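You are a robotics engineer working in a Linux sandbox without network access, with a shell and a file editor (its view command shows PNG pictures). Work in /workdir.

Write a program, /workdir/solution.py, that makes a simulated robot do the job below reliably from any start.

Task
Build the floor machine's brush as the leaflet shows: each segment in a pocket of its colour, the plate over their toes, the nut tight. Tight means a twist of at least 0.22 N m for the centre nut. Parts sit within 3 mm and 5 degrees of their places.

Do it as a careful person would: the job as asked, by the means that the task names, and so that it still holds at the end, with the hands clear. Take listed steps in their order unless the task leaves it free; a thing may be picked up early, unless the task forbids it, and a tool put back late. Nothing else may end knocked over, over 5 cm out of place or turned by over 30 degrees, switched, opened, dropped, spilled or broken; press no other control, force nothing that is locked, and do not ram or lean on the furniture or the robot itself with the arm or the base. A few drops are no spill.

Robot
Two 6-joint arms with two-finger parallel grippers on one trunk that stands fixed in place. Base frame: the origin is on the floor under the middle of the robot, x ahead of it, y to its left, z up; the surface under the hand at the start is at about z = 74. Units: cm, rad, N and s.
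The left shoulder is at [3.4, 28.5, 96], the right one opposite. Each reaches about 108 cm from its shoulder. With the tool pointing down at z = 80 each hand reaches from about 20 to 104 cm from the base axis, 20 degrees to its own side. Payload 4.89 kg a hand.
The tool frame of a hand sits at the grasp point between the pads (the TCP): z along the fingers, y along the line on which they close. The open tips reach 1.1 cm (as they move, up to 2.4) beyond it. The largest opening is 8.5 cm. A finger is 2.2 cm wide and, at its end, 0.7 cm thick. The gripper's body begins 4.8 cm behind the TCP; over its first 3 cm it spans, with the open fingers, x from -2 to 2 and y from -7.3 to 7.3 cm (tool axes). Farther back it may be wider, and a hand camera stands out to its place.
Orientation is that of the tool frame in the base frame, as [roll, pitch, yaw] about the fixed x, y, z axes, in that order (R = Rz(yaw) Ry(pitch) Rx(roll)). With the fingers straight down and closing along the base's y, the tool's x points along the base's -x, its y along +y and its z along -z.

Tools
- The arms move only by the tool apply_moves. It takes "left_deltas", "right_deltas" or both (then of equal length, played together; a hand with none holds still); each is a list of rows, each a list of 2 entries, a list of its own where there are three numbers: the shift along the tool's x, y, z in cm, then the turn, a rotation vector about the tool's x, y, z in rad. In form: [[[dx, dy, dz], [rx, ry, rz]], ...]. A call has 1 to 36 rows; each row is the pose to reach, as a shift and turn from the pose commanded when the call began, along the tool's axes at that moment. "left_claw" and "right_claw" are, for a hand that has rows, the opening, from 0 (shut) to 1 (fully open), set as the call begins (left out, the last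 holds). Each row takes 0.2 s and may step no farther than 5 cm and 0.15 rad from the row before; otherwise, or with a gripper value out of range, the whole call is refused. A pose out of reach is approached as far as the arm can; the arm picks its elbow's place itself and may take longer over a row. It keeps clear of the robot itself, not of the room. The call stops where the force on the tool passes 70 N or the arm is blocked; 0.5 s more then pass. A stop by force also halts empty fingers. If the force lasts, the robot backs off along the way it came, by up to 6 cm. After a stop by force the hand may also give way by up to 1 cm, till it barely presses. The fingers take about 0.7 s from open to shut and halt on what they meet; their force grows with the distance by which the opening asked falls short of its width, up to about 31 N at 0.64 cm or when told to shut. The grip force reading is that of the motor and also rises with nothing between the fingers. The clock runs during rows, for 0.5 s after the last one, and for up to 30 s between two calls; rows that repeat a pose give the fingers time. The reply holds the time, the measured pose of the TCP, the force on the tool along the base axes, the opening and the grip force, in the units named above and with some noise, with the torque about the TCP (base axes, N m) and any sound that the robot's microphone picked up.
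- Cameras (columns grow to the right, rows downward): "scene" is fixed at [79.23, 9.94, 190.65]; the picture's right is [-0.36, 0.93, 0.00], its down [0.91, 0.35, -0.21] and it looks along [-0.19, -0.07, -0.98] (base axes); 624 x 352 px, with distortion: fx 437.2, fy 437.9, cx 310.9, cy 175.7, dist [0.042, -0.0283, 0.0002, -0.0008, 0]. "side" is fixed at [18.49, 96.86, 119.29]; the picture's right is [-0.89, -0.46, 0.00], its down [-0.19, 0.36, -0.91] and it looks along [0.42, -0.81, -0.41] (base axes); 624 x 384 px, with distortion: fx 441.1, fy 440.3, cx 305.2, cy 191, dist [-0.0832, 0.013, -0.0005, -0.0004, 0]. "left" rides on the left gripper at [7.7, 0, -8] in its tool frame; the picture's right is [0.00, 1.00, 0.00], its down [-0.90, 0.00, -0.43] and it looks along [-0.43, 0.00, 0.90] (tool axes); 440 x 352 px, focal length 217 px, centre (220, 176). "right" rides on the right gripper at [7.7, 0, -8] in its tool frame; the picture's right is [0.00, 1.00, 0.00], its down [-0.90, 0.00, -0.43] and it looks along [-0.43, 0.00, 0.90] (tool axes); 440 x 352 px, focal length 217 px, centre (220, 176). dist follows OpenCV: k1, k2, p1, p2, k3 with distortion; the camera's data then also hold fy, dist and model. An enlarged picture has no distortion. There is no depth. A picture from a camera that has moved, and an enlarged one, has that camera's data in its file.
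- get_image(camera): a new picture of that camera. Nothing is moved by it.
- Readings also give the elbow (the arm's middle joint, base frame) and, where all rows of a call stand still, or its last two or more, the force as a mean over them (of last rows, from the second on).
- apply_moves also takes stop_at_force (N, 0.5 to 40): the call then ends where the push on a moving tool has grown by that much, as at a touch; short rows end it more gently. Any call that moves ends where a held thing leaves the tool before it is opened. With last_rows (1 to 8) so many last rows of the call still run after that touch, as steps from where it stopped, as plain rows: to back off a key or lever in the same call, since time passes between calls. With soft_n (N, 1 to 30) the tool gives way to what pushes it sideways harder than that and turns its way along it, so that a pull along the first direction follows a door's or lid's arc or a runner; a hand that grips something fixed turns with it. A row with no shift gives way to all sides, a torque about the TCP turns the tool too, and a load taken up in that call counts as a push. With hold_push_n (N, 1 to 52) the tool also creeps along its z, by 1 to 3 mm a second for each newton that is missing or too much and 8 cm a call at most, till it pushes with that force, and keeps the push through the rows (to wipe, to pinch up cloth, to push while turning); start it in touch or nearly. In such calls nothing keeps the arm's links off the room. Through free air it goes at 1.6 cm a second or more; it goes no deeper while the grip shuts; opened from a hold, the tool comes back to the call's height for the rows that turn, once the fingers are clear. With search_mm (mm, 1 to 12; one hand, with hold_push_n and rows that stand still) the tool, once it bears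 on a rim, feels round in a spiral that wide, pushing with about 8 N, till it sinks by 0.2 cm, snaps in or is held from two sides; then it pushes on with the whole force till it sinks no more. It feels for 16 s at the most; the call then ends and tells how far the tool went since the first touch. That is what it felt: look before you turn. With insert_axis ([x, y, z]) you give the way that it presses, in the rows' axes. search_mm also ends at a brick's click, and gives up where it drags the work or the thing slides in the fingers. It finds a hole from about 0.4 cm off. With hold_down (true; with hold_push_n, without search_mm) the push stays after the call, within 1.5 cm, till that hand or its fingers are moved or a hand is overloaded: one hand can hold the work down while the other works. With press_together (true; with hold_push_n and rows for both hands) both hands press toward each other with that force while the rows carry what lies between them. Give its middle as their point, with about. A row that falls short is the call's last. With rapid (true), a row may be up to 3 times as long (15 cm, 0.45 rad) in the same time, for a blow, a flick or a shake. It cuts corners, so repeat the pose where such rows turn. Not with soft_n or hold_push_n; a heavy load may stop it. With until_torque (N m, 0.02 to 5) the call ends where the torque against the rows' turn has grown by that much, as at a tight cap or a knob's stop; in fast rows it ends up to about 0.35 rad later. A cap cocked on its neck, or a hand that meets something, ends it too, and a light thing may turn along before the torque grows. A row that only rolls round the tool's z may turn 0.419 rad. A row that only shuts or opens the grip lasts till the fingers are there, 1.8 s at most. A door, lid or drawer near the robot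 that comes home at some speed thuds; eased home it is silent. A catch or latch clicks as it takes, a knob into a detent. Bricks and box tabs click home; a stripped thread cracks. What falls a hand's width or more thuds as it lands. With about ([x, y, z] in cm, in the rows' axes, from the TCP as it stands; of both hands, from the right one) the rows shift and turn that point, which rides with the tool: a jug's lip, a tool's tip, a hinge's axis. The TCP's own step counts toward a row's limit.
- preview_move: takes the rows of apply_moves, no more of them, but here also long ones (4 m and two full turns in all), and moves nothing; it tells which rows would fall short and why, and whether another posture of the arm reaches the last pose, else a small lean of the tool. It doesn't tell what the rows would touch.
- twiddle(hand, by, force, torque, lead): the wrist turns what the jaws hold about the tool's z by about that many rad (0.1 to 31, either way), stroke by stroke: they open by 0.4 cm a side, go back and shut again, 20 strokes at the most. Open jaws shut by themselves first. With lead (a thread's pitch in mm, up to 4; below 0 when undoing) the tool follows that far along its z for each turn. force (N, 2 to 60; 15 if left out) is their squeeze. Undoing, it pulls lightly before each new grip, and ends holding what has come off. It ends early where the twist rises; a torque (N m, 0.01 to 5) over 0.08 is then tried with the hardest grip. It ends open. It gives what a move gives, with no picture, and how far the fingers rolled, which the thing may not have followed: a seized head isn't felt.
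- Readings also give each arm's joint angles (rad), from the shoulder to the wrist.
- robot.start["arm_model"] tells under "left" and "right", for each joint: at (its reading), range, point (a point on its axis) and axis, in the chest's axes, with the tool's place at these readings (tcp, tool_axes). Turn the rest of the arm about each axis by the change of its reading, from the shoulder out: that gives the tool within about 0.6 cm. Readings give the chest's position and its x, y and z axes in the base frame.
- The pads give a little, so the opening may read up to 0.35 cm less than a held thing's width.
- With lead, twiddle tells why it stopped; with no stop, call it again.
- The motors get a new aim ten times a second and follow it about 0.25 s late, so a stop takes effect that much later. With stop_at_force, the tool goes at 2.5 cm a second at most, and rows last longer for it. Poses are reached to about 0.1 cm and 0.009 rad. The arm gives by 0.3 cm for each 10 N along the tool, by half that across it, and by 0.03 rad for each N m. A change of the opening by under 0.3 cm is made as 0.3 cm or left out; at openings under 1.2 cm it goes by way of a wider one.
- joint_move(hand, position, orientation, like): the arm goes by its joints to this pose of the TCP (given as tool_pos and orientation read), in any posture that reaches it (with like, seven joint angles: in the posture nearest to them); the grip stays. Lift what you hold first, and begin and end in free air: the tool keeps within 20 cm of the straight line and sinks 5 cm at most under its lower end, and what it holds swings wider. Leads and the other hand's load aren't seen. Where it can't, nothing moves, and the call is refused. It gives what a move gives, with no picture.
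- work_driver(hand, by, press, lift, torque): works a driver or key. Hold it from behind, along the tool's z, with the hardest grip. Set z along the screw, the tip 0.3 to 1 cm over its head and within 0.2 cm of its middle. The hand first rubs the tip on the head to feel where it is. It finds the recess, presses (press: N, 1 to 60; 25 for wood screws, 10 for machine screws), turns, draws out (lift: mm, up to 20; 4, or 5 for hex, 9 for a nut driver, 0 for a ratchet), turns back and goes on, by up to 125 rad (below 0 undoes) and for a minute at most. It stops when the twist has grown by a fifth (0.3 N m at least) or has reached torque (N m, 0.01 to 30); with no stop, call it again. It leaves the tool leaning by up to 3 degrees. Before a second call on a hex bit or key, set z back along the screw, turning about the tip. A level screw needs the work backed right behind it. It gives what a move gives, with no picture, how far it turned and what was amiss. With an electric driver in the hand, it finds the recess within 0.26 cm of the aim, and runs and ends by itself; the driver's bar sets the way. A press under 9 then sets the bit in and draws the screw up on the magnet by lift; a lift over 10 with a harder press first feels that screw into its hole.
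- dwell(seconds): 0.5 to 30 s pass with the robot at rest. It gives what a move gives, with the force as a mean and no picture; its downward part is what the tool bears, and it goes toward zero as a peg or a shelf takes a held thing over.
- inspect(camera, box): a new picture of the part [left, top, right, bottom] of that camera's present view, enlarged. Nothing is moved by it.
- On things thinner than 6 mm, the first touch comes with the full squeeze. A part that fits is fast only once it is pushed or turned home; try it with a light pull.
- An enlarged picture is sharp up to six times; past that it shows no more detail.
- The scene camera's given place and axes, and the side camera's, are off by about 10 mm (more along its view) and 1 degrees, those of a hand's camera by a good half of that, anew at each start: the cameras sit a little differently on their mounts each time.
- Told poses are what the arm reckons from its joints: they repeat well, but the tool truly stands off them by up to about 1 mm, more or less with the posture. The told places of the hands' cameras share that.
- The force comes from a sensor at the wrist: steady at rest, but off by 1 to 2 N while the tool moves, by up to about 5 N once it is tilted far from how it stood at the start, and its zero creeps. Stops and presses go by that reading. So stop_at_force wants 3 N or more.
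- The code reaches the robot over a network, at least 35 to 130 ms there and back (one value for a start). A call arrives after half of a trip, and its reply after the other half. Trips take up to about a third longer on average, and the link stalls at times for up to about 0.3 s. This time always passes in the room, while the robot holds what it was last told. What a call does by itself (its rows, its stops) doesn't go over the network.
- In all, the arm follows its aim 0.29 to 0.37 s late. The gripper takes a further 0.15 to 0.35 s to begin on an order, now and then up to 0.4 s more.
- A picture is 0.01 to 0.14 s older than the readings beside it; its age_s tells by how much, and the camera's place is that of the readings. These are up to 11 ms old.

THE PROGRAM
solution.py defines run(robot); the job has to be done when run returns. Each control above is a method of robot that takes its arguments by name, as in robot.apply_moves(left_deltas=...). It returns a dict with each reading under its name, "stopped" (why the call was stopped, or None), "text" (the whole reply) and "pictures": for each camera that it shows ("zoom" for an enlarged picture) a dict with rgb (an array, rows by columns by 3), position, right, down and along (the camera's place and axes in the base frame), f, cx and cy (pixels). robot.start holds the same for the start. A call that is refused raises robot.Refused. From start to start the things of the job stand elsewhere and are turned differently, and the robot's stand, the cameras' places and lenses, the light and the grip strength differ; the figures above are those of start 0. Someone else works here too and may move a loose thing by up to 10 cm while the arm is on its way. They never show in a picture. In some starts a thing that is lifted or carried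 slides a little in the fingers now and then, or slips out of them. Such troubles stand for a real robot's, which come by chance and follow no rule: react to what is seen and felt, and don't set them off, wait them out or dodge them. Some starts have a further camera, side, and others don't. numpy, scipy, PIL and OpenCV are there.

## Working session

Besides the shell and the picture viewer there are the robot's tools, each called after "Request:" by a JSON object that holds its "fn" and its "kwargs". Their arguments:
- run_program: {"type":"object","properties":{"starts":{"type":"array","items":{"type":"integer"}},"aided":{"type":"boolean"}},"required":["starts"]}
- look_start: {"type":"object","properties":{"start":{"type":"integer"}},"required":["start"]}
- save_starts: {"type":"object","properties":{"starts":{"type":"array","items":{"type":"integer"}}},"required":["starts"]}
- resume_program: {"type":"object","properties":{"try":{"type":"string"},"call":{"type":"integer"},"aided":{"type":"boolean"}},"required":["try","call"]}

Start 0 reads:
time: 0.0
left_tool_pos: [52.63, 19.26, 105.29]
left_orientation: [3.141, 0.0, 3.142]
left_wrist_force: [0.0, 0.0, 0.0]
left_moment: [0.0, 0.0, 0.0]
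left_width: 8.53
left_finger_force: 0.0
left_joint angles: [0.192, 0.047, 0.0, 1.756, 1.801, 1.571, 0.192]
left_elbow: [7.79, 40.88, 138.5]
right_tool_pos: [53.14, -26.38, 99.27]
right_orientation: [-3.142, 0.0, 3.142]
right_wrist_force: [0.0, 0.0, 0.0]
right_moment: [0.0, 0.0, 0.0]
right_width: 8.53
right_finger_force: 0.1
right_joint angles: [0.047, 0.038, 0.0, 1.925, 1.963, 1.571, 0.047]
right_elbow: [7.6, -41.2, 138.48]
chest position: [0.0, -0.0, 95.98]
chest axes: [[1.0, 0.0, 0.0], [0.0, 1.0, 0.0], [0.0, 0.0, 1.0]]
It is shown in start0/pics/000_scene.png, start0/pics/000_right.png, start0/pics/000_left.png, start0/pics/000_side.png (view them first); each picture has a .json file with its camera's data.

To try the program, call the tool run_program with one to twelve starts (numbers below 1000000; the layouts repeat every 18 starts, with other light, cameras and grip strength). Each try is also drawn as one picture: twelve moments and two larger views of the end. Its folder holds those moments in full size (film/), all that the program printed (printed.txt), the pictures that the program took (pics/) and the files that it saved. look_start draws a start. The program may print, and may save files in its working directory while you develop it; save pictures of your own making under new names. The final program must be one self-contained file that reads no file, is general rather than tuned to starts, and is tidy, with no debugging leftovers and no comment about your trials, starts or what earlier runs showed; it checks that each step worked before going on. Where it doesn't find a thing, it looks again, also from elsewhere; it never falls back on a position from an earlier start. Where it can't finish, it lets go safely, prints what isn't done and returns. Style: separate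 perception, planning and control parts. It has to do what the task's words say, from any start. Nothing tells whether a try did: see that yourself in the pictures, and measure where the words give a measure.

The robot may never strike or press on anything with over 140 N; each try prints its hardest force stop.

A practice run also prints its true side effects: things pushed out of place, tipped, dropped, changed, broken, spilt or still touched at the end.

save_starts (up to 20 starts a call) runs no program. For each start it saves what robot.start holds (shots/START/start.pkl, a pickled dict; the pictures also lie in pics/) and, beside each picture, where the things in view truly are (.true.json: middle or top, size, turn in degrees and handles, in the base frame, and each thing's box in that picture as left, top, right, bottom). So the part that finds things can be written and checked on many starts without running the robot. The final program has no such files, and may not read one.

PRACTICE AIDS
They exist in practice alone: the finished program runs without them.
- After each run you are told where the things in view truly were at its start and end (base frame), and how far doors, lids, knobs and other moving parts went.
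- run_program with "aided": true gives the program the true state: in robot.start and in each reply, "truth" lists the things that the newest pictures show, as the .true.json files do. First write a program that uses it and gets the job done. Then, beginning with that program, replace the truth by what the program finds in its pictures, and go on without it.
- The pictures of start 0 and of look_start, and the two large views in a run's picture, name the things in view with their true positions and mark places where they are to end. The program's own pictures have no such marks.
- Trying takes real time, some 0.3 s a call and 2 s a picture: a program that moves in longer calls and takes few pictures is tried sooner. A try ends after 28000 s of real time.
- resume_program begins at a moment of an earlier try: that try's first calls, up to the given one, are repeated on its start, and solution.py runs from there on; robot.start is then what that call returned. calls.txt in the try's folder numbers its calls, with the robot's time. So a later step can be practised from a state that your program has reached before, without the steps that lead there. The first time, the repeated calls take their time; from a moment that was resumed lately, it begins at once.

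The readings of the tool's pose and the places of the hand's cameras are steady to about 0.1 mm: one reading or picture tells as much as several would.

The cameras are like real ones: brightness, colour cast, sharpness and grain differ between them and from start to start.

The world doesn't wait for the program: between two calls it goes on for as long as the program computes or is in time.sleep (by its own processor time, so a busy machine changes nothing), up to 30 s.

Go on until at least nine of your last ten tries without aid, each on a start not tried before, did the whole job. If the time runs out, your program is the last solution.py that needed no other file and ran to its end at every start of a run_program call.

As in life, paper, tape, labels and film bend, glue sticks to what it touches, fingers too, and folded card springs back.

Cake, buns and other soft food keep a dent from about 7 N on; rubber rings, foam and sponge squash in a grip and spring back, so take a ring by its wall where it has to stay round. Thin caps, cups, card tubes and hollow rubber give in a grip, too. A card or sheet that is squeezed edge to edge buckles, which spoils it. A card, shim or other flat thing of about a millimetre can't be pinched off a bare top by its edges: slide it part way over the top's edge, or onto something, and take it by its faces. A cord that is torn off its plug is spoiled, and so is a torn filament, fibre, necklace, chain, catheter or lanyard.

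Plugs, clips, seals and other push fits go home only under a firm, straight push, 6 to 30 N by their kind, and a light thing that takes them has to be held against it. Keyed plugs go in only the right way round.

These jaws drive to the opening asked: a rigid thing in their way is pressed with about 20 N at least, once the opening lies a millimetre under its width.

```bash
cd /workdir; ls -laR . | head -50; cat start0/pics/*.json; nproc; free -g; python3 -c "import cv2, scipy, numpy; print(cv2.__version__, scipy.__version__, numpy.__version__)"; python3 --version
```

```text
.:
total 16
drwxr-xr-x  4 agent agent 4096 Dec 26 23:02 .
drwxr-xr-x 22 root  root  4096 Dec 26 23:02 ..
drwxr-xr-x  2 agent agent 4096 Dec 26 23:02 pics
drwxr-xr-x  3 agent agent 4096 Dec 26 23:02 start0

./pics:
total 8
drwxr-xr-x 2 agent agent 4096 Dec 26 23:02 .
drwxr-xr-x 4 agent agent 4096 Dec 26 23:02 ..

./start0:
total 12
drwxr-xr-x 3 agent agent 4096 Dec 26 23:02 .
drwxr-xr-x 4 agent agent 4096 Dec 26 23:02 ..
drwxr-xr-x 2 agent agent 4096 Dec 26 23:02 pics

./start0/pics:
total 1036
drwxr-xr-x 2 agent agent   4096 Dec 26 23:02 .
drwxr-xr-x 3 agent agent   4096 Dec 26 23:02 ..
-rw-r--r-- 1 agent agent    190 Jan  1  1970 000_left.json
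-rw-r--r-- 1 agent agent 212757 Jan  1  1970 000_left.png
-rw-r--r-- 1 agent agent    196 Jan  1  1970 000_right.json
-rw-r--r-- 1 agent agent 174917 Jan  1  1970 000_right.png
-rw-r--r-- 1 agent agent    271 Jan  1  1970 000_scene.json
-rw-r--r-- 1 agent agent 343678 Jan  1  1970 000_scene.png
-rw-r--r-- 1 agent agent    275 Jan  1  1970 000_side.json
-rw-r--r-- 1 agent agent 300854 Jan  1  1970 000_side.png
{"position": [44.98, 19.33, 113.22], "right": [0.0, 1.0, 0.0003], "down": [0.9027, -0.0002, 0.4303], "along": [0.4303, 0.0002, -0.9027], "f": 217.4, "cx": 220.0, "cy": 176.0, "age_s": 0.036}{"position": [45.43, -26.28, 107.22], "right": [-0.0001, 1.0, -0.0002], "down": [0.9022, 0.0002, 0.4313], "along": [0.4313, -0.0002, -0.9022], "f": 217.4, "cx": 220.0, "cy": 176.0, "age_s": 0.043}{"position": [79.23, 9.94, 190.65], "right": [-0.3608, 0.9326, 0.0], "down": [0.9122, 0.353, -0.2079], "along": [-0.1939, -0.075, -0.9781], "f": 437.2, "cx": 310.9, "cy": 175.7, "fy": 437.9, "dist": [0.042, -0.0283, 0.0002, -0.0008, 0], "model": "radial", "age_s": 0.086}{"position": [18.49, 96.86, 119.29], "right": [-0.8872, -0.4615, 0.0], "down": [-0.1872, 0.3599, -0.914], "along": [0.4218, -0.8109, -0.4057], "f": 441.1, "cx": 305.2, "cy": 191.0, "fy": 440.3, "dist": [-0.0832, 0.013, -0.0005, -0.0004, 0], "model": "radial", "age_s": 0.092}2
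               total        used        free      shared  buff/cache   available
Mem:               3           0           3           0           0           3
Swap:              0           0           0
4.12.0 1.16.1 2.3.5
Python 3.13.15
```

View /workdir/start0/pics/000_scene.png

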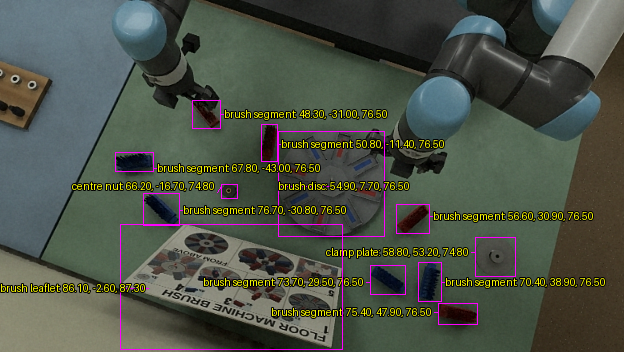

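View /workdir/start0/pics/000_right.png

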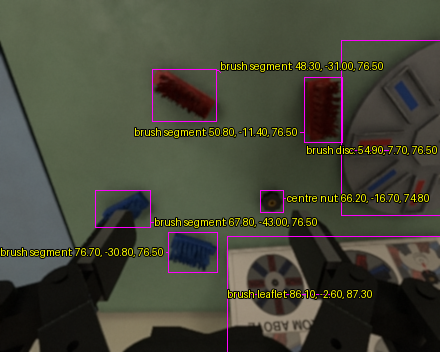

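View /workdir/start0/pics/000_left.png

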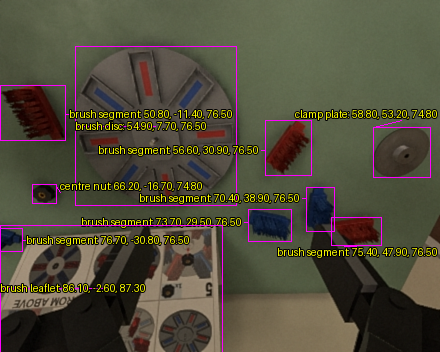

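View /workdir/start0/pics/000_side.png

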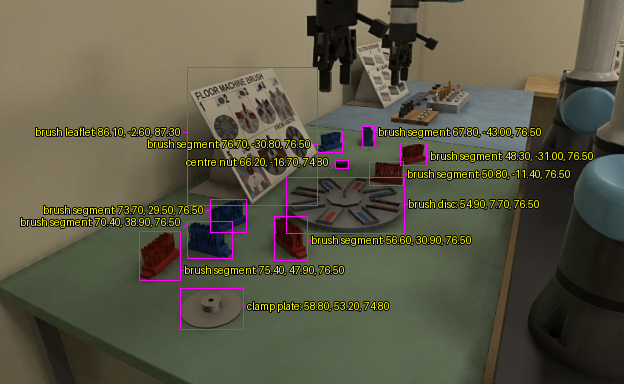

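Request:
{"fn": "save_starts", "kwargs": {"starts": [0,1,2,3,4,5,6,7,8,9,10,11,12,13,14,15,16,17]}}

```text
shots/0: start.pkl, pics/000_scene.true.json, pics/000_right.true.json, pics/000_left.true.json, pics/000_side.true.json
shots/1: start.pkl, pics/000_scene.true.json, pics/000_right.true.json, pics/000_left.true.json, pics/000_side.true.json
shots/2: start.pkl, pics/000_scene.true.json, pics/000_right.true.json, pics/000_left.true.json, pics/000_side.true.json
shots/3: start.pkl, pics/000_scene.true.json, pics/000_right.true.json, pics/000_left.true.json, pics/000_side.true.json
shots/4: start.pkl, pics/000_scene.true.json, pics/000_right.true.json, pics/000_left.true.json, pics/000_side.true.json
shots/5: start.pkl, pics/000_scene.true.json, pics/000_right.true.json, pics/000_left.true.json, pics/000_side.true.json
shots/6: start.pkl, pics/000_scene.true.json, pics/000_right.true.json, pics/000_left.true.json, pics/000_side.true.json
shots/7: start.pkl, pics/000_scene.true.json, pics/000_right.true.json, pics/000_left.true.json, pics/000_side.true.json
shots/8: start.pkl, pics/000_scene.true.json, pics/000_right.true.json, pics/000_left.true.json, pics/000_side.true.json
shots/9: start.pkl, pics/000_scene.true.json, pics/000_right.true.json, pics/000_left.true.json, pics/000_side.true.json
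shots/10: start.pkl, pics/000_scene.true.json, pics/000_right.true.json, pics/000_left.true.json, pics/000_side.true.json
shots/11: start.pkl, pics/000_scene.true.json, pics/000_right.true.json, pics/000_left.true.json, pics/000_side.true.json
shots/12: start.pkl, pics/000_scene.true.json, pics/000_right.true.json, pics/000_left.true.json, pics/000_side.true.json
shots/13: start.pkl, pics/000_scene.true.json, pics/000_right.true.json, pics/000_left.true.json, pics/000_side.true.json
shots/14: start.pkl, pics/000_scene.true.json, pics/000_right.true.json, pics/000_left.true.json, pics/000_side.true.json
shots/15: start.pkl, pics/000_scene.true.json, pics/000_right.true.json, pics/000_left.true.json, pics/000_side.true.json
shots/16: start.pkl, pics/000_scene.true.json, pics/000_right.true.json, pics/000_left.true.json, pics/000_side.true.json
shots/17: start.pkl, pics/000_scene.true.json, pics/000_right.true.json, pics/000_left.true.json, pics/000_side.true.json
```

```bash
cd /workdir; ls -R shots/0; cat shots/0/pics/000_scene.true.json; python3 -c "
import pickle, pprint
s=pickle.load(open('shots/0/start.pkl','rb'))
for k,v in s.items():
    if k=='pictures':
        for c,p in v.items():
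            print(c,{a:(b if a!='rgb' else b.shape) for a,b in p.items()})
    else:
        print(k); pprint.pprint(v, width=200, compact=True)
"
```

```text
shots/0:
pics
start.pkl

shots/0/pics:
000_left.json
000_left.png
000_left.true.json
000_right.json
000_right.png
000_right.true.json
000_scene.json
000_scene.png
000_scene.true.json
000_side.json
000_side.png
000_side.true.json
{"time_s": 0.0, "things": [{"name": "brush disc", "centre": [54.9, 7.7, 76.5], "size": [28.0, 28.0, 5.1], "yaw": 3.0, "tilt": 0, "foot_top_z": [74.0, 79.1], "box": [278, 131, 384, 236]}, {"name": "brush segment", "centre": [75.4, 47.9, 76.5], "size": [9.0, 3.0, 5.1], "yaw": -81.0, "tilt": 0, "foot_top_z": [74.0, 79.1], "box": [438, 303, 477, 324]}, {"name": "brush segment", "centre": [70.4, 38.9, 76.5], "size": [9.0, 3.0, 5.1], "yaw": 3.0, "tilt": 0, "foot_top_z": [74.0, 79.1], "box": [418, 262, 441, 301]}, {"name": "brush segment", "centre": [48.3, -31.0, 76.5], "size": [9.0, 3.0, 5.1], "yaw": 60.0, "tilt": 0, "foot_top_z": [74.0, 79.1], "box": [192, 100, 220, 128]}, {"name": "brush segment", "centre": [73.7, 29.5, 76.5], "size": [9.0, 3.0, 5.1], "yaw": -105.0, "tilt": 0, "foot_top_z": [74.0, 79.1], "box": [370, 265, 405, 294]}, {"name": "brush segment", "centre": [50.8, -11.4, 76.5], "size": [9.0, 3.0, 5.1], "yaw": -169.0, "tilt": 0, "foot_top_z": [74.0, 79.1], "box": [261, 124, 277, 161]}, {"name": "brush segment", "centre": [67.8, -43.0, 76.5], "size": [9.0, 3.0, 5.1], "yaw": 119.0, "tilt": 0, "foot_top_z": [74.0, 79.1], "box": [115, 152, 153, 171]}, {"name": "brush segment", "centre": [56.6, 30.9, 76.5], "size": [9.0, 3.0, 5.1], "yaw": -31.0, "tilt": 0, "foot_top_z": [74.0, 79.1], "box": [396, 204, 429, 233]}, {"name": "brush segment", "centre": [76.7, -30.8, 76.5], "size": [9.0, 3.0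, 5.1], "yaw": -113.0, "tilt": 0, "foot_top_z": [74.0, 79.1], "box": [143, 193, 179, 225]}, {"name": "clamp plate", "centre": [58.8, 53.2, 74.8], "size": [10.0, 9.5, 1.6], "yaw": 55.0, "tilt": 0, "foot_top_z": [74.0, 75.6], "box": [475, 237, 515, 276]}, {"name": "centre nut", "centre": [66.2, -16.7, 74.8], "size": [3.8, 3.8, 1.6], "yaw": -38.0, "tilt": 0, "foot_top_z": [74.0, 75.6], "box": [221, 184, 237, 198]}, {"name": "brush leaflet", "centre": [86.1, -2.6, 87.3], "size": [42.0, 19.3, 26.5], "yaw": -86.0, "tilt": 0, "foot_top_z": [74.0, 100.5], "box": [120, 224, 342, 349]}]}stopped
None
text
('time: 0.0\n'
 'left_tool_pos: [52.63, 19.26, 105.29]\n'
 'left_orientation: [3.141, 0.0, 3.142]\n'
 'left_wrist_force: [0.0, 0.0, 0.0]\n'
 'left_moment: [0.0, 0.0, 0.0]\n'
 'left_width: 8.53\n'
 'left_finger_force: 0.0\n'
 'left_joint angles: [0.192, 0.047, 0.0, 1.756, 1.801, 1.571, 0.192]\n'
 'left_elbow: [7.79, 40.88, 138.5]\n'
 'right_tool_pos: [53.14, -26.38, 99.27]\n'
 'right_orientation: [-3.142, 0.0, 3.142]\n'
 'right_wrist_force: [0.0, 0.0, 0.0]\n'
 'right_moment: [0.0, 0.0, 0.0]\n'
 'right_width: 8.53\n'
 'right_finger_force: 0.1\n'
 'right_joint angles: [0.047, 0.038, 0.0, 1.925, 1.963, 1.571, 0.047]\n'
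 'right_elbow: [7.6, -41.2, 138.48]\n'
 'chest position: [0.0, -0.0, 95.98]\n'
 'chest axes: [[1.0, 0.0, 0.0], [0.0, 1.0, 0.0], [0.0, 0.0, 1.0]]')
time
0.0
left_tool_pos
[52.63, 19.26, 105.29]
left_orientation
[3.141, 0.0, 3.142]
left_wrist_force
[0.0, 0.0, 0.0]
left_moment
[0.0, 0.0, 0.0]
left_width
8.53
left_finger_force
0.0
left_joint angles
[0.192, 0.047, 0.0, 1.756, 1.801, 1.571, 0.192]
left_elbow
[7.79, 40.88, 138.5]
right_tool_pos
[53.14, -26.38, 99.27]
right_orientation
[-3.142, 0.0, 3.142]
right_wrist_force
[0.0, 0.0, 0.0]
right_moment
[0.0, 0.0, 0.0]
right_width
8.53
right_finger_force
0.1
right_joint angles
[0.047, 0.038, 0.0, 1.925, 1.963, 1.571, 0.047]
right_elbow
[7.6, -41.2, 138.48]
chest position
[0.0, -0.0, 95.98]
chest axes
[[1.0, 0.0, 0.0], [0.0, 1.0, 0.0], [0.0, 0.0, 1.0]]
scene {'position': array([ 79.23,   9.94, 190.65]), 'right': array([-0.3608,  0.9326,  0.    ]), 'down': array([ 0.9122,  0.353 , -0.2079]), 'along': array([-0.1939, -0.075 , -0.9781]), 'f': 437.2, 'cx': 310.9, 'cy': 175.7, 'fy': 437.9, 'dist': array([ 0.042 , -0.0283,  0.0002, -0.0008,  0.    ]), 'model': 'radial', 'age_s': 0.086, 'rgb': (352, 624, 3)}
right {'position': array([ 45.43, -26.28, 107.22]), 'right': array([-1.e-04,  1.e+00, -2.e-04]), 'down': array([9.022e-01, 2.000e-04, 4.313e-01]), 'along': array([ 4.313e-01, -2.000e-04, -9.022e-01]), 'f': 217.4, 'cx': 220.0, 'cy': 176.0, 'age_s': 0.043, 'rgb': (352, 440, 3)}
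left {'position': array([ 44.98,  19.33, 113.22]), 'right': array([0.e+00, 1.e+00, 3.e-04]), 'down': array([ 9.027e-01, -2.000e-04,  4.303e-01]), 'along': array([ 4.303e-01,  2.000e-04, -9.027e-01]), 'f': 217.4, 'cx': 220.0, 'cy': 176.0, 'age_s': 0.036, 'rgb': (352, 440, 3)}
side {'position': array([ 18.49,  96.86, 119.29]), 'right': array([-0.8872, -0.4615,  0.    ]), 'down': array([-0.1872,  0.3599, -0.914 ]), 'along': array([ 0.4218, -0.8109, -0.4057]), 'f': 441.1, 'cx': 305.2, 'cy': 191.0, 'fy': 440.3, 'dist': array([-0.0832,  0.013 , -0.0005, -0.0004,  0.    ]), 'model': 'radial', 'age_s': 0.092, 'rgb': (384, 624, 3)}
arm_model
{'left': {'at': [0.19234, 0.04625, 0.0, 1.75545, 1.8017, 1.57027, 0.19286],
          'axis': [[0.0, 0.0, -1.0], [0.1911, 0.9816, 0.0], [0.0, 0.0, 0.0], [0.1911, 0.9816, 0.0], [-0.1911, -0.9816, 0.0], [0.9816, -0.1911, -0.0001], [0.0001, 0.0004, 1.0]],
          'point': [[6.0, 42.0, 0.0], [3.36, 28.45, 0.0], [3.36, 28.45, 0.0], [7.8, 40.94, 42.45], [45.25, 33.64, 33.48], [42.83, 21.18, 33.48], [52.64, 19.26, 23.48]],
          'range': [[-2.96706, 2.96706], [-1.65806, 1.95477], [0.0, 0.0], [0.03491, 2.86234], [-1.15192, 4.76475], [-2.96706, 2.96706], [-3.05433, 3.05433]],
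          'slides': [False, False, False, False, False, False, False],
          'tcp': [52.64, 19.26, 9.28],
          'tool_axes': [[-1.0, -0.0005, 0.0001], [-0.0005, 1.0, -0.0004], [-0.0001, -0.0004, -1.0]]},
 'right': {'at': [0.04695, 0.03805, 0.0, 1.92527, 1.96367, 1.57167, 0.0466],
           'axis': [[0.0, 0.0, 1.0], [-0.0469, 0.9989, 0.0], [0.0, 0.0, 0.0], [-0.0469, 0.9989, 0.0], [0.0469, -0.9989, 0.0], [-0.9989, -0.0469, -0.0004], [0.0004, -0.0008, -1.0]],
           'point': [[6.0, -42.0, 0.0], [5.35, -28.22, 0.0], [5.35, -28.22, 0.0], [7.58, -41.23, 42.47], [43.76, -39.53, 27.47], [43.16, -26.84, 27.47], [53.16, -26.38, 17.48]],
           'range': [[-2.96706, 2.96706], [-1.65806, 1.95477], [0.0, 0.0], [0.03491, 2.86234], [-1.15192, 4.76475], [-2.96706, 2.96706], [-3.05433, 3.05433]],
           'slides': [False, False, False, False, False, False, False],
           'tcp': [53.16, -26.39, 3.27],
           'tool_axes': [[-1.0, -0.0003, -0.0004], [-0.0003, 1.0, -0.0008], [0.0004, -0.0008, -1.0]]}}
```

```bash
cd /workdir; python3 -c "
import pickle, json, numpy as np
from PIL import Image
for i in range(18):
    s=pickle.load(open(f'shots/{i}/start.pkl','rb'))
    t=json.load(open(f'shots/{i}/pics/000_scene.true.json'))
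    print('---',i,list(s['pictures']),s['left_tool_pos'],s['right_tool_pos'],s['left_orientation'],s['chest position'], s['pictures']['scene']['position'], s['pictures']['side']['position'] if 'side' in s['pictures'] else None)
    for th in t['things']:
        print('   ',th['name'],th['centre'],th['size'],th['yaw'],th['foot_top_z'])
ims=[pickle.load(open(f'shots/{i}/start.pkl','rb'))['pictures']['scene']['rgb'] for i in range(18)]
print([i.shape for i in ims])
"
```

```text
--- 0 ['scene', 'right', 'left', 'side'] [52.63, 19.26, 105.29] [53.14, -26.38, 99.27] [3.141, 0.0, 3.142] [0.0, -0.0, 95.98] [ 79.23   9.94 190.65] [ 18.49  96.86 119.29]
    brush disc [54.9, 7.7, 76.5] [28.0, 28.0, 5.1] 3.0 [74.0, 79.1]
    brush segment [75.4, 47.9, 76.5] [9.0, 3.0, 5.1] -81.0 [74.0, 79.1]
    brush segment [70.4, 38.9, 76.5] [9.0, 3.0, 5.1] 3.0 [74.0, 79.1]
    brush segment [48.3, -31.0, 76.5] [9.0, 3.0, 5.1] 60.0 [74.0, 79.1]
    brush segment [73.7, 29.5, 76.5] [9.0, 3.0, 5.1] -105.0 [74.0, 79.1]
    brush segment [50.8, -11.4, 76.5] [9.0, 3.0, 5.1] -169.0 [74.0, 79.1]
    brush segment [67.8, -43.0, 76.5] [9.0, 3.0, 5.1] 119.0 [74.0, 79.1]
    brush segment [56.6, 30.9, 76.5] [9.0, 3.0, 5.1] -31.0 [74.0, 79.1]
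    brush segment [76.7, -30.8, 76.5] [9.0, 3.0, 5.1] -113.0 [74.0, 79.1]
    clamp plate [58.8, 53.2, 74.8] [10.0, 9.5, 1.6] 55.0 [74.0, 75.6]
    centre nut [66.2, -16.7, 74.8] [3.8, 3.8, 1.6] -38.0 [74.0, 75.6]
    brush leaflet [86.1, -2.6, 87.3] [42.0, 19.3, 26.5] -86.0 [74.0, 100.5]
--- 1 ['scene', 'right', 'left', 'side'] [53.62, 16.33, 100.2] [61.22, -38.71, 107.1] [-3.142, 0.0, -3.14] [-0.02, 0.01, 95.99] [ 93.3   18.1  181.09] [  4.27  64.02 108.92]
    brush disc [61.9, -3.7, 76.5] [28.0, 28.0, 5.1] 1.0 [74.0, 79.1]
    brush segment [47.2, 18.9, 76.5] [9.0, 3.0, 5.1] 76.0 [74.0, 79.1]
    brush segment [89.8, 35.8, 76.5] [9.0, 3.0, 5.1] 170.0 [74.0, 79.1]
    brush segment [53.5, -30.5, 76.5] [9.0, 3.0, 5.1] -142.0 [74.0, 79.1]
    brush segment [74.1, 21.1, 76.5] [9.0, 3.0, 5.1] 180.0 [74.0, 79.1]
    brush segment [68.6, -22.7, 76.5] [9.0, 3.0, 5.1] 1.0 [74.0, 79.1]
    brush segment [67.0, -53.3, 76.5] [9.0, 3.0, 5.1] 176.0 [74.0, 79.1]
    brush segment [64.2, 28.5, 76.5] [9.0, 3.0, 5.1] 96.0 [74.0, 79.1]
    brush segment [71.8, -42.2, 76.5] [9.0, 3.0, 5.1] 13.0 [74.0, 79.1]
    clamp plate [88.1, 19.0, 74.8] [10.0, 9.5, 1.6] 19.0 [74.0, 75.6]
    centre nut [67.0, -31.3, 74.8] [3.8, 3.8, 1.6] 94.0 [74.0, 75.6]
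--- 2 ['scene', 'right', 'left', 'side'] [54.71, 12.13, 107.45] [59.68, -24.43, 108.55] [-3.141, 0.0, -3.142] [-0.0, -0.02, 96.0] [ 81.71  11.04 192.53] [  3.06  99.39 138.9 ]
    brush disc [77.1, 0.4, 76.5] [28.0, 28.0, 5.1] -88.0 [74.0, 79.1]
    brush segment [99.5, 26.2, 76.5] [9.0, 3.0, 5.1] -111.0 [74.0, 79.1]
    brush segment [87.0, 34.9, 76.5] [9.0, 3.0, 5.1] -137.0 [74.0, 79.1]
    brush segment [70.4, -42.2, 76.5] [9.0, 3.0, 5.1] -99.0 [74.0, 79.1]
    brush segment [70.2, 45.4, 76.5] [9.0, 3.0, 5.1] 83.0 [74.0, 79.1]
    brush segment [61.2, -22.0, 76.5] [9.0, 3.0, 5.1] 171.0 [74.0, 79.1]
    brush segment [101.0, -36.0, 76.5] [9.0, 3.0, 5.1] 78.0 [74.0, 79.1]
    brush segment [75.3, 33.9, 76.5] [9.0, 3.0, 5.1] 25.0 [74.0, 79.1]
    brush segment [82.0, -37.3, 76.5] [9.0, 3.0, 5.1] -12.0 [74.0, 79.1]
    clamp plate [70.2, 22.8, 74.8] [10.0, 9.5, 1.6] 159.0 [74.0, 75.6]
    centre nut [67.4, -57.5, 74.8] [3.8, 3.8, 1.6] -147.0 [74.0, 75.6]
--- 3 ['scene', 'right', 'left', 'side'] [58.74, 8.25, 101.62] [59.95, -36.82, 108.15] [-3.141, 0.0, -3.14] [-0.02, 0.01, 96.01] [ 91.21  -1.35 187.43] [ -1.32  64.74 117.63]
    brush disc [65.5, -9.0, 76.5] [28.0, 28.0, 5.1] -90.0 [74.0, 79.1]
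    brush segment [57.5, 11.5, 76.5] [9.0, 3.0, 5.1] -22.0 [74.0, 79.1]
    brush segment [51.4, 24.4, 76.5] [9.0, 3.0, 5.1] 48.0 [74.0, 79.1]
    brush segment [84.6, -41.2, 76.5] [9.0, 3.0, 5.1] 26.0 [74.0, 79.1]
    brush segment [62.8, 27.7, 76.5] [9.0, 3.0, 5.1] -117.0 [74.0, 79.1]
    brush segment [63.8, -28.4, 76.5] [9.0, 3.0, 5.1] 170.0 [74.0, 79.1]
    brush segment [70.8, -44.7, 76.5] [9.0, 3.0, 5.1] 90.0 [74.0, 79.1]
    brush segment [79.3, 36.7, 76.5] [9.0, 3.0, 5.1] -178.0 [74.0, 79.1]
    brush segment [76.0, -61.4, 76.5] [9.0, 3.0, 5.1] 40.0 [74.0, 79.1]
    clamp plate [82.2, 25.6, 74.8] [10.0, 9.5, 1.6] -150.0 [74.0, 75.6]
    centre nut [56.3, -42.4, 74.8] [3.8, 3.8, 1.6] 50.0 [74.0, 75.6]
    brush leaflet [93.2, -11.0, 87.3] [42.0, 19.3, 26.5] -90.0 [74.0, 100.5]
--- 4 ['scene', 'right', 'left', 'side'] [68.4, 24.77, 98.85] [62.19, -22.51, 105.51] [-3.141, 0.0, 3.141] [0.0, -0.0, 96.0] [ 95.55  -5.92 185.41] [ 37.51 -86.39 107.97]
    brush disc [75.5, 6.0, 76.5] [28.0, 28.0, 5.1] -90.0 [74.0, 79.1]
    brush segment [82.8, 45.4, 76.5] [9.0, 3.0, 5.1] -78.0 [74.0, 79.1]
    brush segment [66.6, 29.9, 76.5] [9.0, 3.0, 5.1] 124.0 [74.0, 79.1]
    brush segment [86.1, -14.0, 76.5] [9.0, 3.0, 5.1] 145.0 [74.0, 79.1]
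    brush segment [94.0, 44.9, 76.5] [9.0, 3.0, 5.1] -154.0 [74.0, 79.1]
    brush segment [63.3, -16.6, 76.5] [9.0, 3.0, 5.1] 168.0 [74.0, 79.1]
    brush segment [63.2, -38.2, 76.5] [9.0, 3.0, 5.1] -85.0 [74.0, 79.1]
    brush segment [67.0, 45.4, 76.5] [9.0, 3.0, 5.1] -34.0 [74.0, 79.1]
    brush segment [80.9, -30.4, 76.5] [9.0, 3.0, 5.1] 96.0 [74.0, 79.1]
    clamp plate [84.5, 28.7, 74.8] [10.0, 9.5, 1.6] 114.0 [74.0, 75.6]
    centre nut [100.1, -21.1, 74.8] [3.8, 3.8, 1.6] -179.0 [74.0, 75.6]
    brush leaflet [103.4, 6.0, 87.3] [42.0, 19.3, 26.5] -90.0 [74.0, 100.5]
--- 5 ['scene', 'right', 'left', 'side'] [52.28, 20.21, 102.93] [57.71, -22.91, 104.23] [-3.141, -0.002, -3.141] [-0.01, 0.03, 95.99] [ 52.99  15.94 186.57] [  5.18 -56.02 119.18]
    brush disc [77.8, 5.5, 76.5] [28.0, 28.0, 5.1] 81.0 [74.0, 79.1]
    brush segment [75.1, 45.6, 76.5] [9.0, 3.0, 5.1] 1.0 [74.0, 79.1]
    brush segment [86.3, 49.8, 76.5] [9.0, 3.0, 5.1] -82.0 [74.0, 79.1]
    brush segment [86.7, -30.4, 76.5] [9.0, 3.0, 5.1] -31.0 [74.0, 79.1]
    brush segment [67.1, 24.7, 76.5] [9.0, 3.0, 5.1] -2.0 [74.0, 79.1]
    brush segment [78.8, -17.5, 76.5] [9.0, 3.0, 5.1] 142.0 [74.0, 79.1]
    brush segment [64.5, -26.8, 76.5] [9.0, 3.0, 5.1] 104.0 [74.0, 79.1]
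    brush segment [76.5, 57.7, 76.5] [9.0, 3.0, 5.1] 173.0 [74.0, 79.1]
    brush segment [69.4, -36.6, 76.5] [9.0, 3.0, 5.1] 152.0 [74.0, 79.1]
    clamp plate [92.7, 33.6, 74.8] [10.0, 9.5, 1.6] 51.0 [74.0, 75.6]
    centre nut [87.9, -20.5, 74.8] [3.8, 3.8, 1.6] -52.0 [74.0, 75.6]
--- 6 ['scene', 'right', 'left', 'side'] [64.46, 5.3, 100.31] [67.75, -43.96, 99.34] [-3.141, 0.0, 3.141] [0.0, -0.02, 96.0] [ 30.31 -12.52 189.67] [ 26.33  78.51 129.08]
    brush disc [56.5, -11.7, 76.5] [28.0, 28.0, 5.1] -80.0 [74.0, 79.1]
    brush segment [40.4, 19.9, 76.5] [9.0, 3.0, 5.1] -87.0 [74.0, 79.1]
    brush segment [58.3, 24.6, 76.5] [9.0, 3.0, 5.1] -15.0 [74.0, 79.1]
    brush segment [74.1, -57.6, 76.5] [9.0, 3.0, 5.1] 162.0 [74.0, 79.1]
    brush segment [57.1, 14.1, 76.5] [9.0, 3.0, 5.1] -156.0 [74.0, 79.1]
    brush segment [47.3, -35.4, 76.5] [9.0, 3.0, 5.1] -113.0 [74.0, 79.1]
    brush segment [55.7, -43.2, 76.5] [9.0, 3.0, 5.1] 81.0 [74.0, 79.1]
    brush segment [73.7, 35.2, 76.5] [9.0, 3.0, 5.1] -45.0 [74.0, 79.1]
    brush segment [75.1, -38.9, 76.5] [9.0, 3.0, 5.1] 74.0 [74.0, 79.1]
    clamp plate [72.3, 12.9, 74.8] [10.0, 9.5, 1.6] 90.0 [74.0, 75.6]
    centre nut [68.3, -43.7, 74.8] [3.8, 3.8, 1.6] 68.0 [74.0, 75.6]
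    brush leaflet [88.4, -9.0, 87.3] [42.0, 19.3, 26.5] -90.0 [74.0, 100.5]
--- 7 ['scene', 'right', 'left', 'side'] [54.41, 13.49, 107.33] [54.1, -42.95, 107.37] [3.142, 0.0, -3.141] [-0.0, 0.01, 95.99] [ 76.15  10.46 187.2 ] [  8.99  62.95 106.76]
    brush disc [75.5, -9.0, 76.5] [28.0, 28.0, 5.1] -90.0 [74.0, 79.1]
    brush segment [64.0, 12.5, 76.5] [9.0, 3.0, 5.1] 131.0 [74.0, 79.1]
    brush segment [77.5, 20.7, 76.5] [9.0, 3.0, 5.1] 123.0 [74.0, 79.1]
    brush segment [78.1, -38.4, 76.5] [9.0, 3.0, 5.1] -21.0 [74.0, 79.1]
    brush segment [74.8, 11.3, 76.5] [9.0, 3.0, 5.1] -157.0 [74.0, 79.1]
    brush segment [75.0, -29.3, 76.5] [9.0, 3.0, 5.1] -142.0 [74.0, 79.1]
    brush segment [88.9, -53.1, 76.5] [9.0, 3.0, 5.1] -93.0 [74.0, 79.1]
    brush segment [77.8, 35.0, 76.5] [9.0, 3.0, 5.1] -44.0 [74.0, 79.1]
    brush segment [69.3, -47.9, 76.5] [9.0, 3.0, 5.1] 65.0 [74.0, 79.1]
    clamp plate [92.9, 21.7, 74.8] [10.0, 9.5, 1.6] -132.0 [74.0, 75.6]
    centre nut [87.6, -35.4, 74.8] [3.8, 3.8, 1.6] 161.0 [74.0, 75.6]
--- 8 ['scene', 'right', 'left', 'side'] [60.51, 30.08, 104.66] [57.07, -23.02, 99.04] [3.141, 0.0, -3.142] [-0.01, -0.0, 95.99] [ 16.28   4.56 185.31] [  7.19 -78.69 117.11]
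    brush disc [59.3, 8.3, 76.5] [28.0, 28.0, 5.1] -83.0 [74.0, 79.1]
    brush segment [48.2, 28.8, 76.5] [9.0, 3.0, 5.1] -16.0 [74.0, 79.1]
    brush segment [50.2, 42.5, 76.5] [9.0, 3.0, 5.1] -155.0 [74.0, 79.1]
    brush segment [45.0, -18.8, 76.5] [9.0, 3.0, 5.1] -8.0 [74.0, 79.1]
    brush segment [48.2, 51.8, 76.5] [9.0, 3.0, 5.1] -33.0 [74.0, 79.1]
    brush segment [70.5, -13.3, 76.5] [9.0, 3.0, 5.1] 139.0 [74.0, 79.1]
    brush segment [68.4, -42.4, 76.5] [9.0, 3.0, 5.1] 57.0 [74.0, 79.1]
    brush segment [61.0, 56.8, 76.5] [9.0, 3.0, 5.1] 22.0 [74.0, 79.1]
    brush segment [62.5, -29.6, 76.5] [9.0, 3.0, 5.1] 98.0 [74.0, 79.1]
    clamp plate [74.5, 39.9, 74.8] [10.0, 9.5, 1.6] 90.0 [74.0, 75.6]
    centre nut [84.2, -22.7, 74.8] [3.8, 3.8, 1.6] -91.0 [74.0, 75.6]
    brush leaflet [87.3, 11.5, 87.3] [42.0, 19.3, 26.5] -88.0 [74.0, 100.5]
--- 9 ['scene', 'right', 'left', 'side'] [53.18, 17.73, 100.16] [60.39, -44.23, 105.99] [-3.141, 0.0, 3.141] [0.02, 0.0, 96.0] [ 27.67   6.84 181.56] [ 10.24 -79.25 119.78]
    brush disc [50.9, -7.0, 76.5] [28.0, 28.0, 5.1] 0.0 [74.0, 79.1]
    brush segment [71.6, 7.2, 76.5] [9.0, 3.0, 5.1] 1.0 [74.0, 79.1]
    brush segment [75.6, 33.7, 76.5] [9.0, 3.0, 5.1] -90.0 [74.0, 79.1]
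    brush segment [64.5, -37.0, 76.5] [9.0, 3.0, 5.1] -66.0 [74.0, 79.1]
    brush segment [55.6, 17.9, 76.5] [9.0, 3.0, 5.1] 149.0 [74.0, 79.1]
    brush segment [71.1, -17.1, 76.5] [9.0, 3.0, 5.1] 169.0 [74.0, 79.1]
    brush segment [57.2, -46.1, 76.5] [9.0, 3.0, 5.1] -7.0 [74.0, 79.1]
    brush segment [67.5, 41.3, 76.5] [9.0, 3.0, 5.1] 15.0 [74.0, 79.1]
    brush segment [84.1, -32.1, 76.5] [9.0, 3.0, 5.1] 21.0 [74.0, 79.1]
    clamp plate [71.9, 20.1, 74.8] [10.0, 9.5, 1.6] -2.0 [74.0, 75.6]
    centre nut [50.3, -31.3, 74.8] [3.8, 3.8, 1.6] 35.0 [74.0, 75.6]
    brush leaflet [88.4, -4.0, 87.3] [42.0, 19.3, 26.5] -90.0 [74.0, 100.5]
--- 10 ['scene', 'right', 'left', 'side'] [66.9, 39.81, 102.07] [52.85, -18.51, 101.33] [-3.142, -0.002, 3.141] [0.0, 0.0, 95.99] [ 47.51   6.16 188.28] [ 15.24  85.43 108.16]
    brush disc [70.9, 7.0, 76.5] [28.0, 28.0, 5.1] 82.0 [74.0, 79.1]
    brush segment [75.6, 43.3, 76.5] [9.0, 3.0, 5.1] 100.0 [74.0, 79.1]
    brush segment [53.0, 38.5, 76.5] [9.0, 3.0, 5.1] -68.0 [74.0, 79.1]
    brush segment [89.8, -38.1, 76.5] [9.0, 3.0, 5.1] -89.0 [74.0, 79.1]
    brush segment [77.5, 32.3, 76.5] [9.0, 3.0, 5.1] 80.0 [74.0, 79.1]
    brush segment [66.2, -36.1, 76.5] [9.0, 3.0, 5.1] -158.0 [74.0, 79.1]
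    brush segment [76.3, -20.7, 76.5] [9.0, 3.0, 5.1] -61.0 [74.0, 79.1]
    brush segment [69.3, 44.7, 76.5] [9.0, 3.0, 5.1] 91.0 [74.0, 79.1]
    brush segment [99.0, -24.9, 76.5] [9.0, 3.0, 5.1] -109.0 [74.0, 79.1]
    clamp plate [96.8, 40.2, 74.8] [10.0, 9.5, 1.6] 116.0 [74.0, 75.6]
    centre nut [88.5, -13.5, 74.8] [3.8, 3.8, 1.6] 61.0 [74.0, 75.6]
--- 11 ['scene', 'right', 'left', 'side'] [64.34, 6.72, 98.31] [57.97, -47.43, 103.84] [3.141, 0.0, -3.14] [0.03, -0.02, 96.0] [ 65.94  -2.02 191.28] [ -2.33 -79.35 121.94]
    brush disc [64.7, -22.5, 76.5] [28.0, 28.0, 5.1] -92.0 [74.0, 79.1]
    brush segment [66.8, 0.1, 76.5] [9.0, 3.0, 5.1] 135.0 [74.0, 79.1]
    brush segment [62.8, 20.9, 76.5] [9.0, 3.0, 5.1] 64.0 [74.0, 79.1]
    brush segment [63.8, -60.3, 76.5] [9.0, 3.0, 5.1] 40.0 [74.0, 79.1]
    brush segment [71.3, 40.7, 76.5] [9.0, 3.0, 5.1] 19.0 [74.0, 79.1]
    brush segment [78.0, -44.8, 76.5] [9.0, 3.0, 5.1] -43.0 [74.0, 79.1]
    brush segment [66.3, -51.9, 76.5] [9.0, 3.0, 5.1] -8.0 [74.0, 79.1]
    brush segment [70.1, 26.7, 76.5] [9.0, 3.0, 5.1] -94.0 [74.0, 79.1]
    brush segment [66.2, -42.9, 76.5] [9.0, 3.0, 5.1] -25.0 [74.0, 79.1]
    clamp plate [80.7, 19.7, 74.8] [10.0, 9.5, 1.6] 147.0 [74.0, 75.6]
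    centre nut [51.1, -48.4, 74.8] [3.8, 3.8, 1.6] 172.0 [74.0, 75.6]
    brush leaflet [91.3, -11.0, 87.3] [42.0, 19.3, 26.5] -91.0 [74.0, 100.5]
--- 12 ['scene', 'right', 'left', 'side'] [53.12, 17.84, 102.19] [48.75, -27.7, 106.95] [-3.142, 0.0, 3.141] [-0.0, -0.01, 95.98] [ 91.73   4.54 181.35] [ 13.65 -76.39 117.48]
    brush disc [61.0, 2.9, 76.5] [28.0, 28.0, 5.1] -118.0 [74.0, 79.1]
    brush segment [65.8, 28.2, 76.5] [9.0, 3.0, 5.1] 18.0 [74.0, 79.1]
    brush segment [66.2, 38.6, 76.5] [9.0, 3.0, 5.1] 141.0 [74.0, 79.1]
    brush segment [43.0, -29.9, 76.5] [9.0, 3.0, 5.1] -127.0 [74.0, 79.1]
    brush segment [49.1, 32.8, 76.5] [9.0, 3.0, 5.1] -83.0 [74.0, 79.1]
    brush segment [78.1, -27.9, 76.5] [9.0, 3.0, 5.1] 164.0 [74.0, 79.1]
    brush segment [56.6, -33.8, 76.5] [9.0, 3.0, 5.1] -119.0 [74.0, 79.1]
    brush segment [73.0, 47.6, 76.5] [9.0, 3.0, 5.1] 179.0 [74.0, 79.1]
    brush segment [66.2, -42.5, 76.5] [9.0, 3.0, 5.1] 120.0 [74.0, 79.1]
    clamp plate [81.7, 36.3, 74.8] [10.0, 9.5, 1.6] 133.0 [74.0, 75.6]
    centre nut [88.4, -25.3, 74.8] [3.8, 3.8, 1.6] 27.0 [74.0, 75.6]
    brush leaflet [91.4, 4.6, 87.3] [42.0, 19.3, 26.5] -91.0 [74.0, 100.5]
--- 13 ['scene', 'right', 'left', 'side'] [59.26, 25.03, 99.56] [63.13, -26.99, 103.17] [3.142, 0.0, 3.142] [-0.0, 0.01, 96.0] [ 38.69   8.81 186.13] [  -4.01 -100.9   133.11]
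    brush disc [63.2, -1.6, 76.5] [28.0, 28.0, 5.1] -177.0 [74.0, 79.1]
    brush segment [71.0, 23.3, 76.5] [9.0, 3.0, 5.1] 169.0 [74.0, 79.1]
    brush segment [69.6, 50.6, 76.5] [9.0, 3.0, 5.1] -56.0 [74.0, 79.1]
    brush segment [57.8, -43.1, 76.5] [9.0, 3.0, 5.1] -89.0 [74.0, 79.1]
    brush segment [47.7, 21.2, 76.5] [9.0, 3.0, 5.1] -92.0 [74.0, 79.1]
    brush segment [68.0, -24.3, 76.5] [9.0, 3.0, 5.1] 115.0 [74.0, 79.1]
    brush segment [94.3, -35.7, 76.5] [9.0, 3.0, 5.1] -69.0 [74.0, 79.1]
    brush segment [82.9, 42.6, 76.5] [9.0, 3.0, 5.1] -15.0 [74.0, 79.1]
    brush segment [84.5, -34.5, 76.5] [9.0, 3.0, 5.1] 132.0 [74.0, 79.1]
    clamp plate [83.5, 26.0, 74.8] [10.0, 9.5, 1.6] -90.0 [74.0, 75.6]
    centre nut [88.2, -24.7, 74.8] [3.8, 3.8, 1.6] 50.0 [74.0, 75.6]
--- 14 ['scene', 'right', 'left', 'side'] [61.83, 17.63, 100.35] [67.33, -31.74, 102.88] [3.141, 0.0, 3.141] [0.0, -0.01, 95.99] [ 75.46  15.85 223.06] [ 29.61  88.79 123.58]
    brush disc [61.5, 3.7, 76.5] [28.0, 28.0, 5.1] 84.0 [74.0, 79.1]
    brush segment [68.9, 22.9, 76.5] [9.0, 3.0, 5.1] -4.0 [74.0, 79.1]
    brush segment [87.7, 39.1, 76.5] [9.0, 3.0, 5.1] -132.0 [74.0, 79.1]
    brush segment [64.8, -19.9, 76.5] [9.0, 3.0, 5.1] -96.0 [74.0, 79.1]
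    brush segment [58.3, 31.4, 76.5] [9.0, 3.0, 5.1] 0.0 [74.0, 79.1]
    brush segment [46.8, -32.1, 76.5] [9.0, 3.0, 5.1] 62.0 [74.0, 79.1]
    brush segment [74.9, -39.4, 76.5] [9.0, 3.0, 5.1] 104.0 [74.0, 79.1]
    brush segment [68.1, 47.4, 76.5] [9.0, 3.0, 5.1] 77.0 [74.0, 79.1]
    brush segment [79.0, -23.6, 76.5] [9.0, 3.0, 5.1] 38.0 [74.0, 79.1]
    clamp plate [83.5, 26.0, 74.8] [10.0, 9.5, 1.6] -90.0 [74.0, 75.6]
    centre nut [82.3, -39.8, 74.8] [3.8, 3.8, 1.6] -110.0 [74.0, 75.6]
    brush leaflet [98.4, 1.0, 87.3] [42.0, 19.3, 26.5] -90.0 [74.0, 100.5]
--- 15 ['scene', 'right', 'left', 'side'] [60.69, 19.48, 103.4] [55.63, -28.47, 104.16] [3.142, 0.0, -3.14] [0.01, -0.0, 96.0] [ 18.39   8.92 180.54] [  3.79 -77.97 116.09]
    brush disc [47.7, -2.3, 76.5] [28.0, 28.0, 5.1] -3.0 [74.0, 79.1]
    brush segment [71.5, 36.9, 76.5] [9.0, 3.0, 5.1] 9.0 [74.0, 79.1]
    brush segment [50.2, 37.6, 76.5] [9.0, 3.0, 5.1] -171.0 [74.0, 79.1]
    brush segment [58.7, -31.9, 76.5] [9.0, 3.0, 5.1] 6.0 [74.0, 79.1]
    brush segment [50.3, 21.5, 76.5] [9.0, 3.0, 5.1] -140.0 [74.0, 79.1]
    brush segment [48.1, -29.0, 76.5] [9.0, 3.0, 5.1] 124.0 [74.0, 79.1]
    brush segment [69.6, -44.0, 76.5] [9.0, 3.0, 5.1] 37.0 [74.0, 79.1]
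    brush segment [61.1, 44.9, 76.5] [9.0, 3.0, 5.1] -8.0 [74.0, 79.1]
    brush segment [84.1, -28.8, 76.5] [9.0, 3.0, 5.1] 45.0 [74.0, 79.1]
    clamp plate [71.9, 24.6, 74.8] [10.0, 9.5, 1.6] -89.0 [74.0, 75.6]
    centre nut [71.5, -13.6, 74.8] [3.8, 3.8, 1.6] -142.0 [74.0, 75.6]
    brush leaflet [88.4, 1.0, 87.3] [42.0, 19.3, 26.5] -90.0 [74.0, 100.5]
--- 16 ['scene', 'right', 'left', 'side'] [54.74, 12.13, 108.64] [52.78, -34.46, 106.24] [3.141, 0.002, -3.141] [-0.02, -0.0, 96.01] [ 92.03  -4.37 197.27] [  1.29  76.67 123.49]
    brush disc [61.7, -12.2, 76.5] [28.0, 28.0, 5.1] -67.0 [74.0, 79.1]
    brush segment [79.3, 41.9, 76.5] [9.0, 3.0, 5.1] 179.0 [74.0, 79.1]
    brush segment [56.2, 46.8, 76.5] [9.0, 3.0, 5.1] -170.0 [74.0, 79.1]
    brush segment [71.2, -35.7, 76.5] [9.0, 3.0, 5.1] -177.0 [74.0, 79.1]
    brush segment [74.8, 34.2, 76.5] [9.0, 3.0, 5.1] 163.0 [74.0, 79.1]
    brush segment [80.3, -49.1, 76.5] [9.0, 3.0, 5.1] 28.0 [74.0, 79.1]
    brush segment [68.1, -59.1, 76.5] [9.0, 3.0, 5.1] -138.0 [74.0, 79.1]
    brush segment [73.8, 20.8, 76.5] [9.0, 3.0, 5.1] -165.0 [74.0, 79.1]
    brush segment [83.0, -38.4, 76.5] [9.0, 3.0, 5.1] 34.0 [74.0, 79.1]
    clamp plate [90.2, 28.8, 74.8] [10.0, 9.5, 1.6] -103.0 [74.0, 75.6]
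    centre nut [57.3, -44.6, 74.8] [3.8, 3.8, 1.6] 163.0 [74.0, 75.6]
--- 17 ['scene', 'right', 'left', 'side'] [60.19, 14.07, 103.22] [58.77, -29.1, 101.37] [-3.14, 0.0, -3.14] [0.01, 0.01, 95.99] [ 87.47  22.06 184.15] [  3.18  72.48 123.49]
    brush disc [57.9, -2.6, 76.5] [28.0, 28.0, 5.1] 94.0 [74.0, 79.1]
    brush segment [70.7, 40.8, 76.5] [9.0, 3.0, 5.1] -176.0 [74.0, 79.1]
    brush segment [82.5, 42.1, 76.5] [9.0, 3.0, 5.1] -99.0 [74.0, 79.1]
    brush segment [59.6, -25.9, 76.5] [9.0, 3.0, 5.1] 74.0 [74.0, 79.1]
    brush segment [80.4, 9.9, 76.5] [9.0, 3.0, 5.1] 126.0 [74.0, 79.1]
    brush segment [81.3, -44.1, 76.5] [9.0, 3.0, 5.1] -125.0 [74.0, 79.1]
    brush segment [73.3, -44.6, 76.5] [9.0, 3.0, 5.1] 77.0 [74.0, 79.1]
    brush segment [54.6, 27.9, 76.5] [9.0, 3.0, 5.1] 139.0 [74.0, 79.1]
    brush segment [64.9, -41.1, 76.5] [9.0, 3.0, 5.1] -40.0 [74.0, 79.1]
    clamp plate [82.5, 23.4, 74.8] [10.0, 9.5, 1.6] -89.0 [74.0, 75.6]
    centre nut [79.5, -17.5, 74.8] [3.8, 3.8, 1.6] -21.0 [74.0, 75.6]
[(352, 624, 3), (352, 624, 3), (352, 624, 3), (352, 624, 3), (352, 624, 3), (352, 624, 3), (352, 624, 3), (352, 624, 3), (352, 624, 3), (352, 624, 3), (352, 624, 3), (352, 624, 3), (352, 624, 3), (352, 624, 3), (352, 624, 3), (352, 624, 3), (352, 624, 3), (352, 624, 3)]
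```

```bash
cd /workdir; mkdir -p view; python3 -c "
import pickle, json, numpy as np
from PIL import Image
ims=[pickle.load(open(f'shots/{i}/start.pkl','rb'))['pictures']['scene']['rgb'] for i in range(18)]
for k in range(2):
    rows=[np.hstack(ims[k*9+r*3:k*9+r*3+3]) for r in range(3)]
    Image.fromarray(np.vstack(rows)).save(f'view/scenes{k}.png')
"
cat > solution.py <<'EOF'
import numpy as np, pickle
def run(robot):
    print([a for a in dir(robot) if not a.startswith('_')])
    out={}
    r=robot.inspect(camera='side', box=[180,60,330,210]); print(r['text']); out['a']=r
    r=robot.inspect(camera='scene', box=[120,220,345,350]); out['b']=r
    r=robot.inspect(camera='side', box=[280,160,410,240]); out['c']=r
    r=robot.inspect(camera='side', box=[130,195,320,335]); out['d']=r
    r=robot.inspect(camera='left', box=[70,40,240,210]); out['e']=r
    r=robot.inspect(camera='right', box=[245,175,299,229]); out['f']=r
    r=robot.inspect(camera='side', box=[315,140,365,180]); out['g']=r
    for k,v in out.items():
        print(k,{a:(b if a!='rgb' else b.shape) for a,b in v['pictures']['zoom'].items()})
EOF
```

```text
(no output)
```

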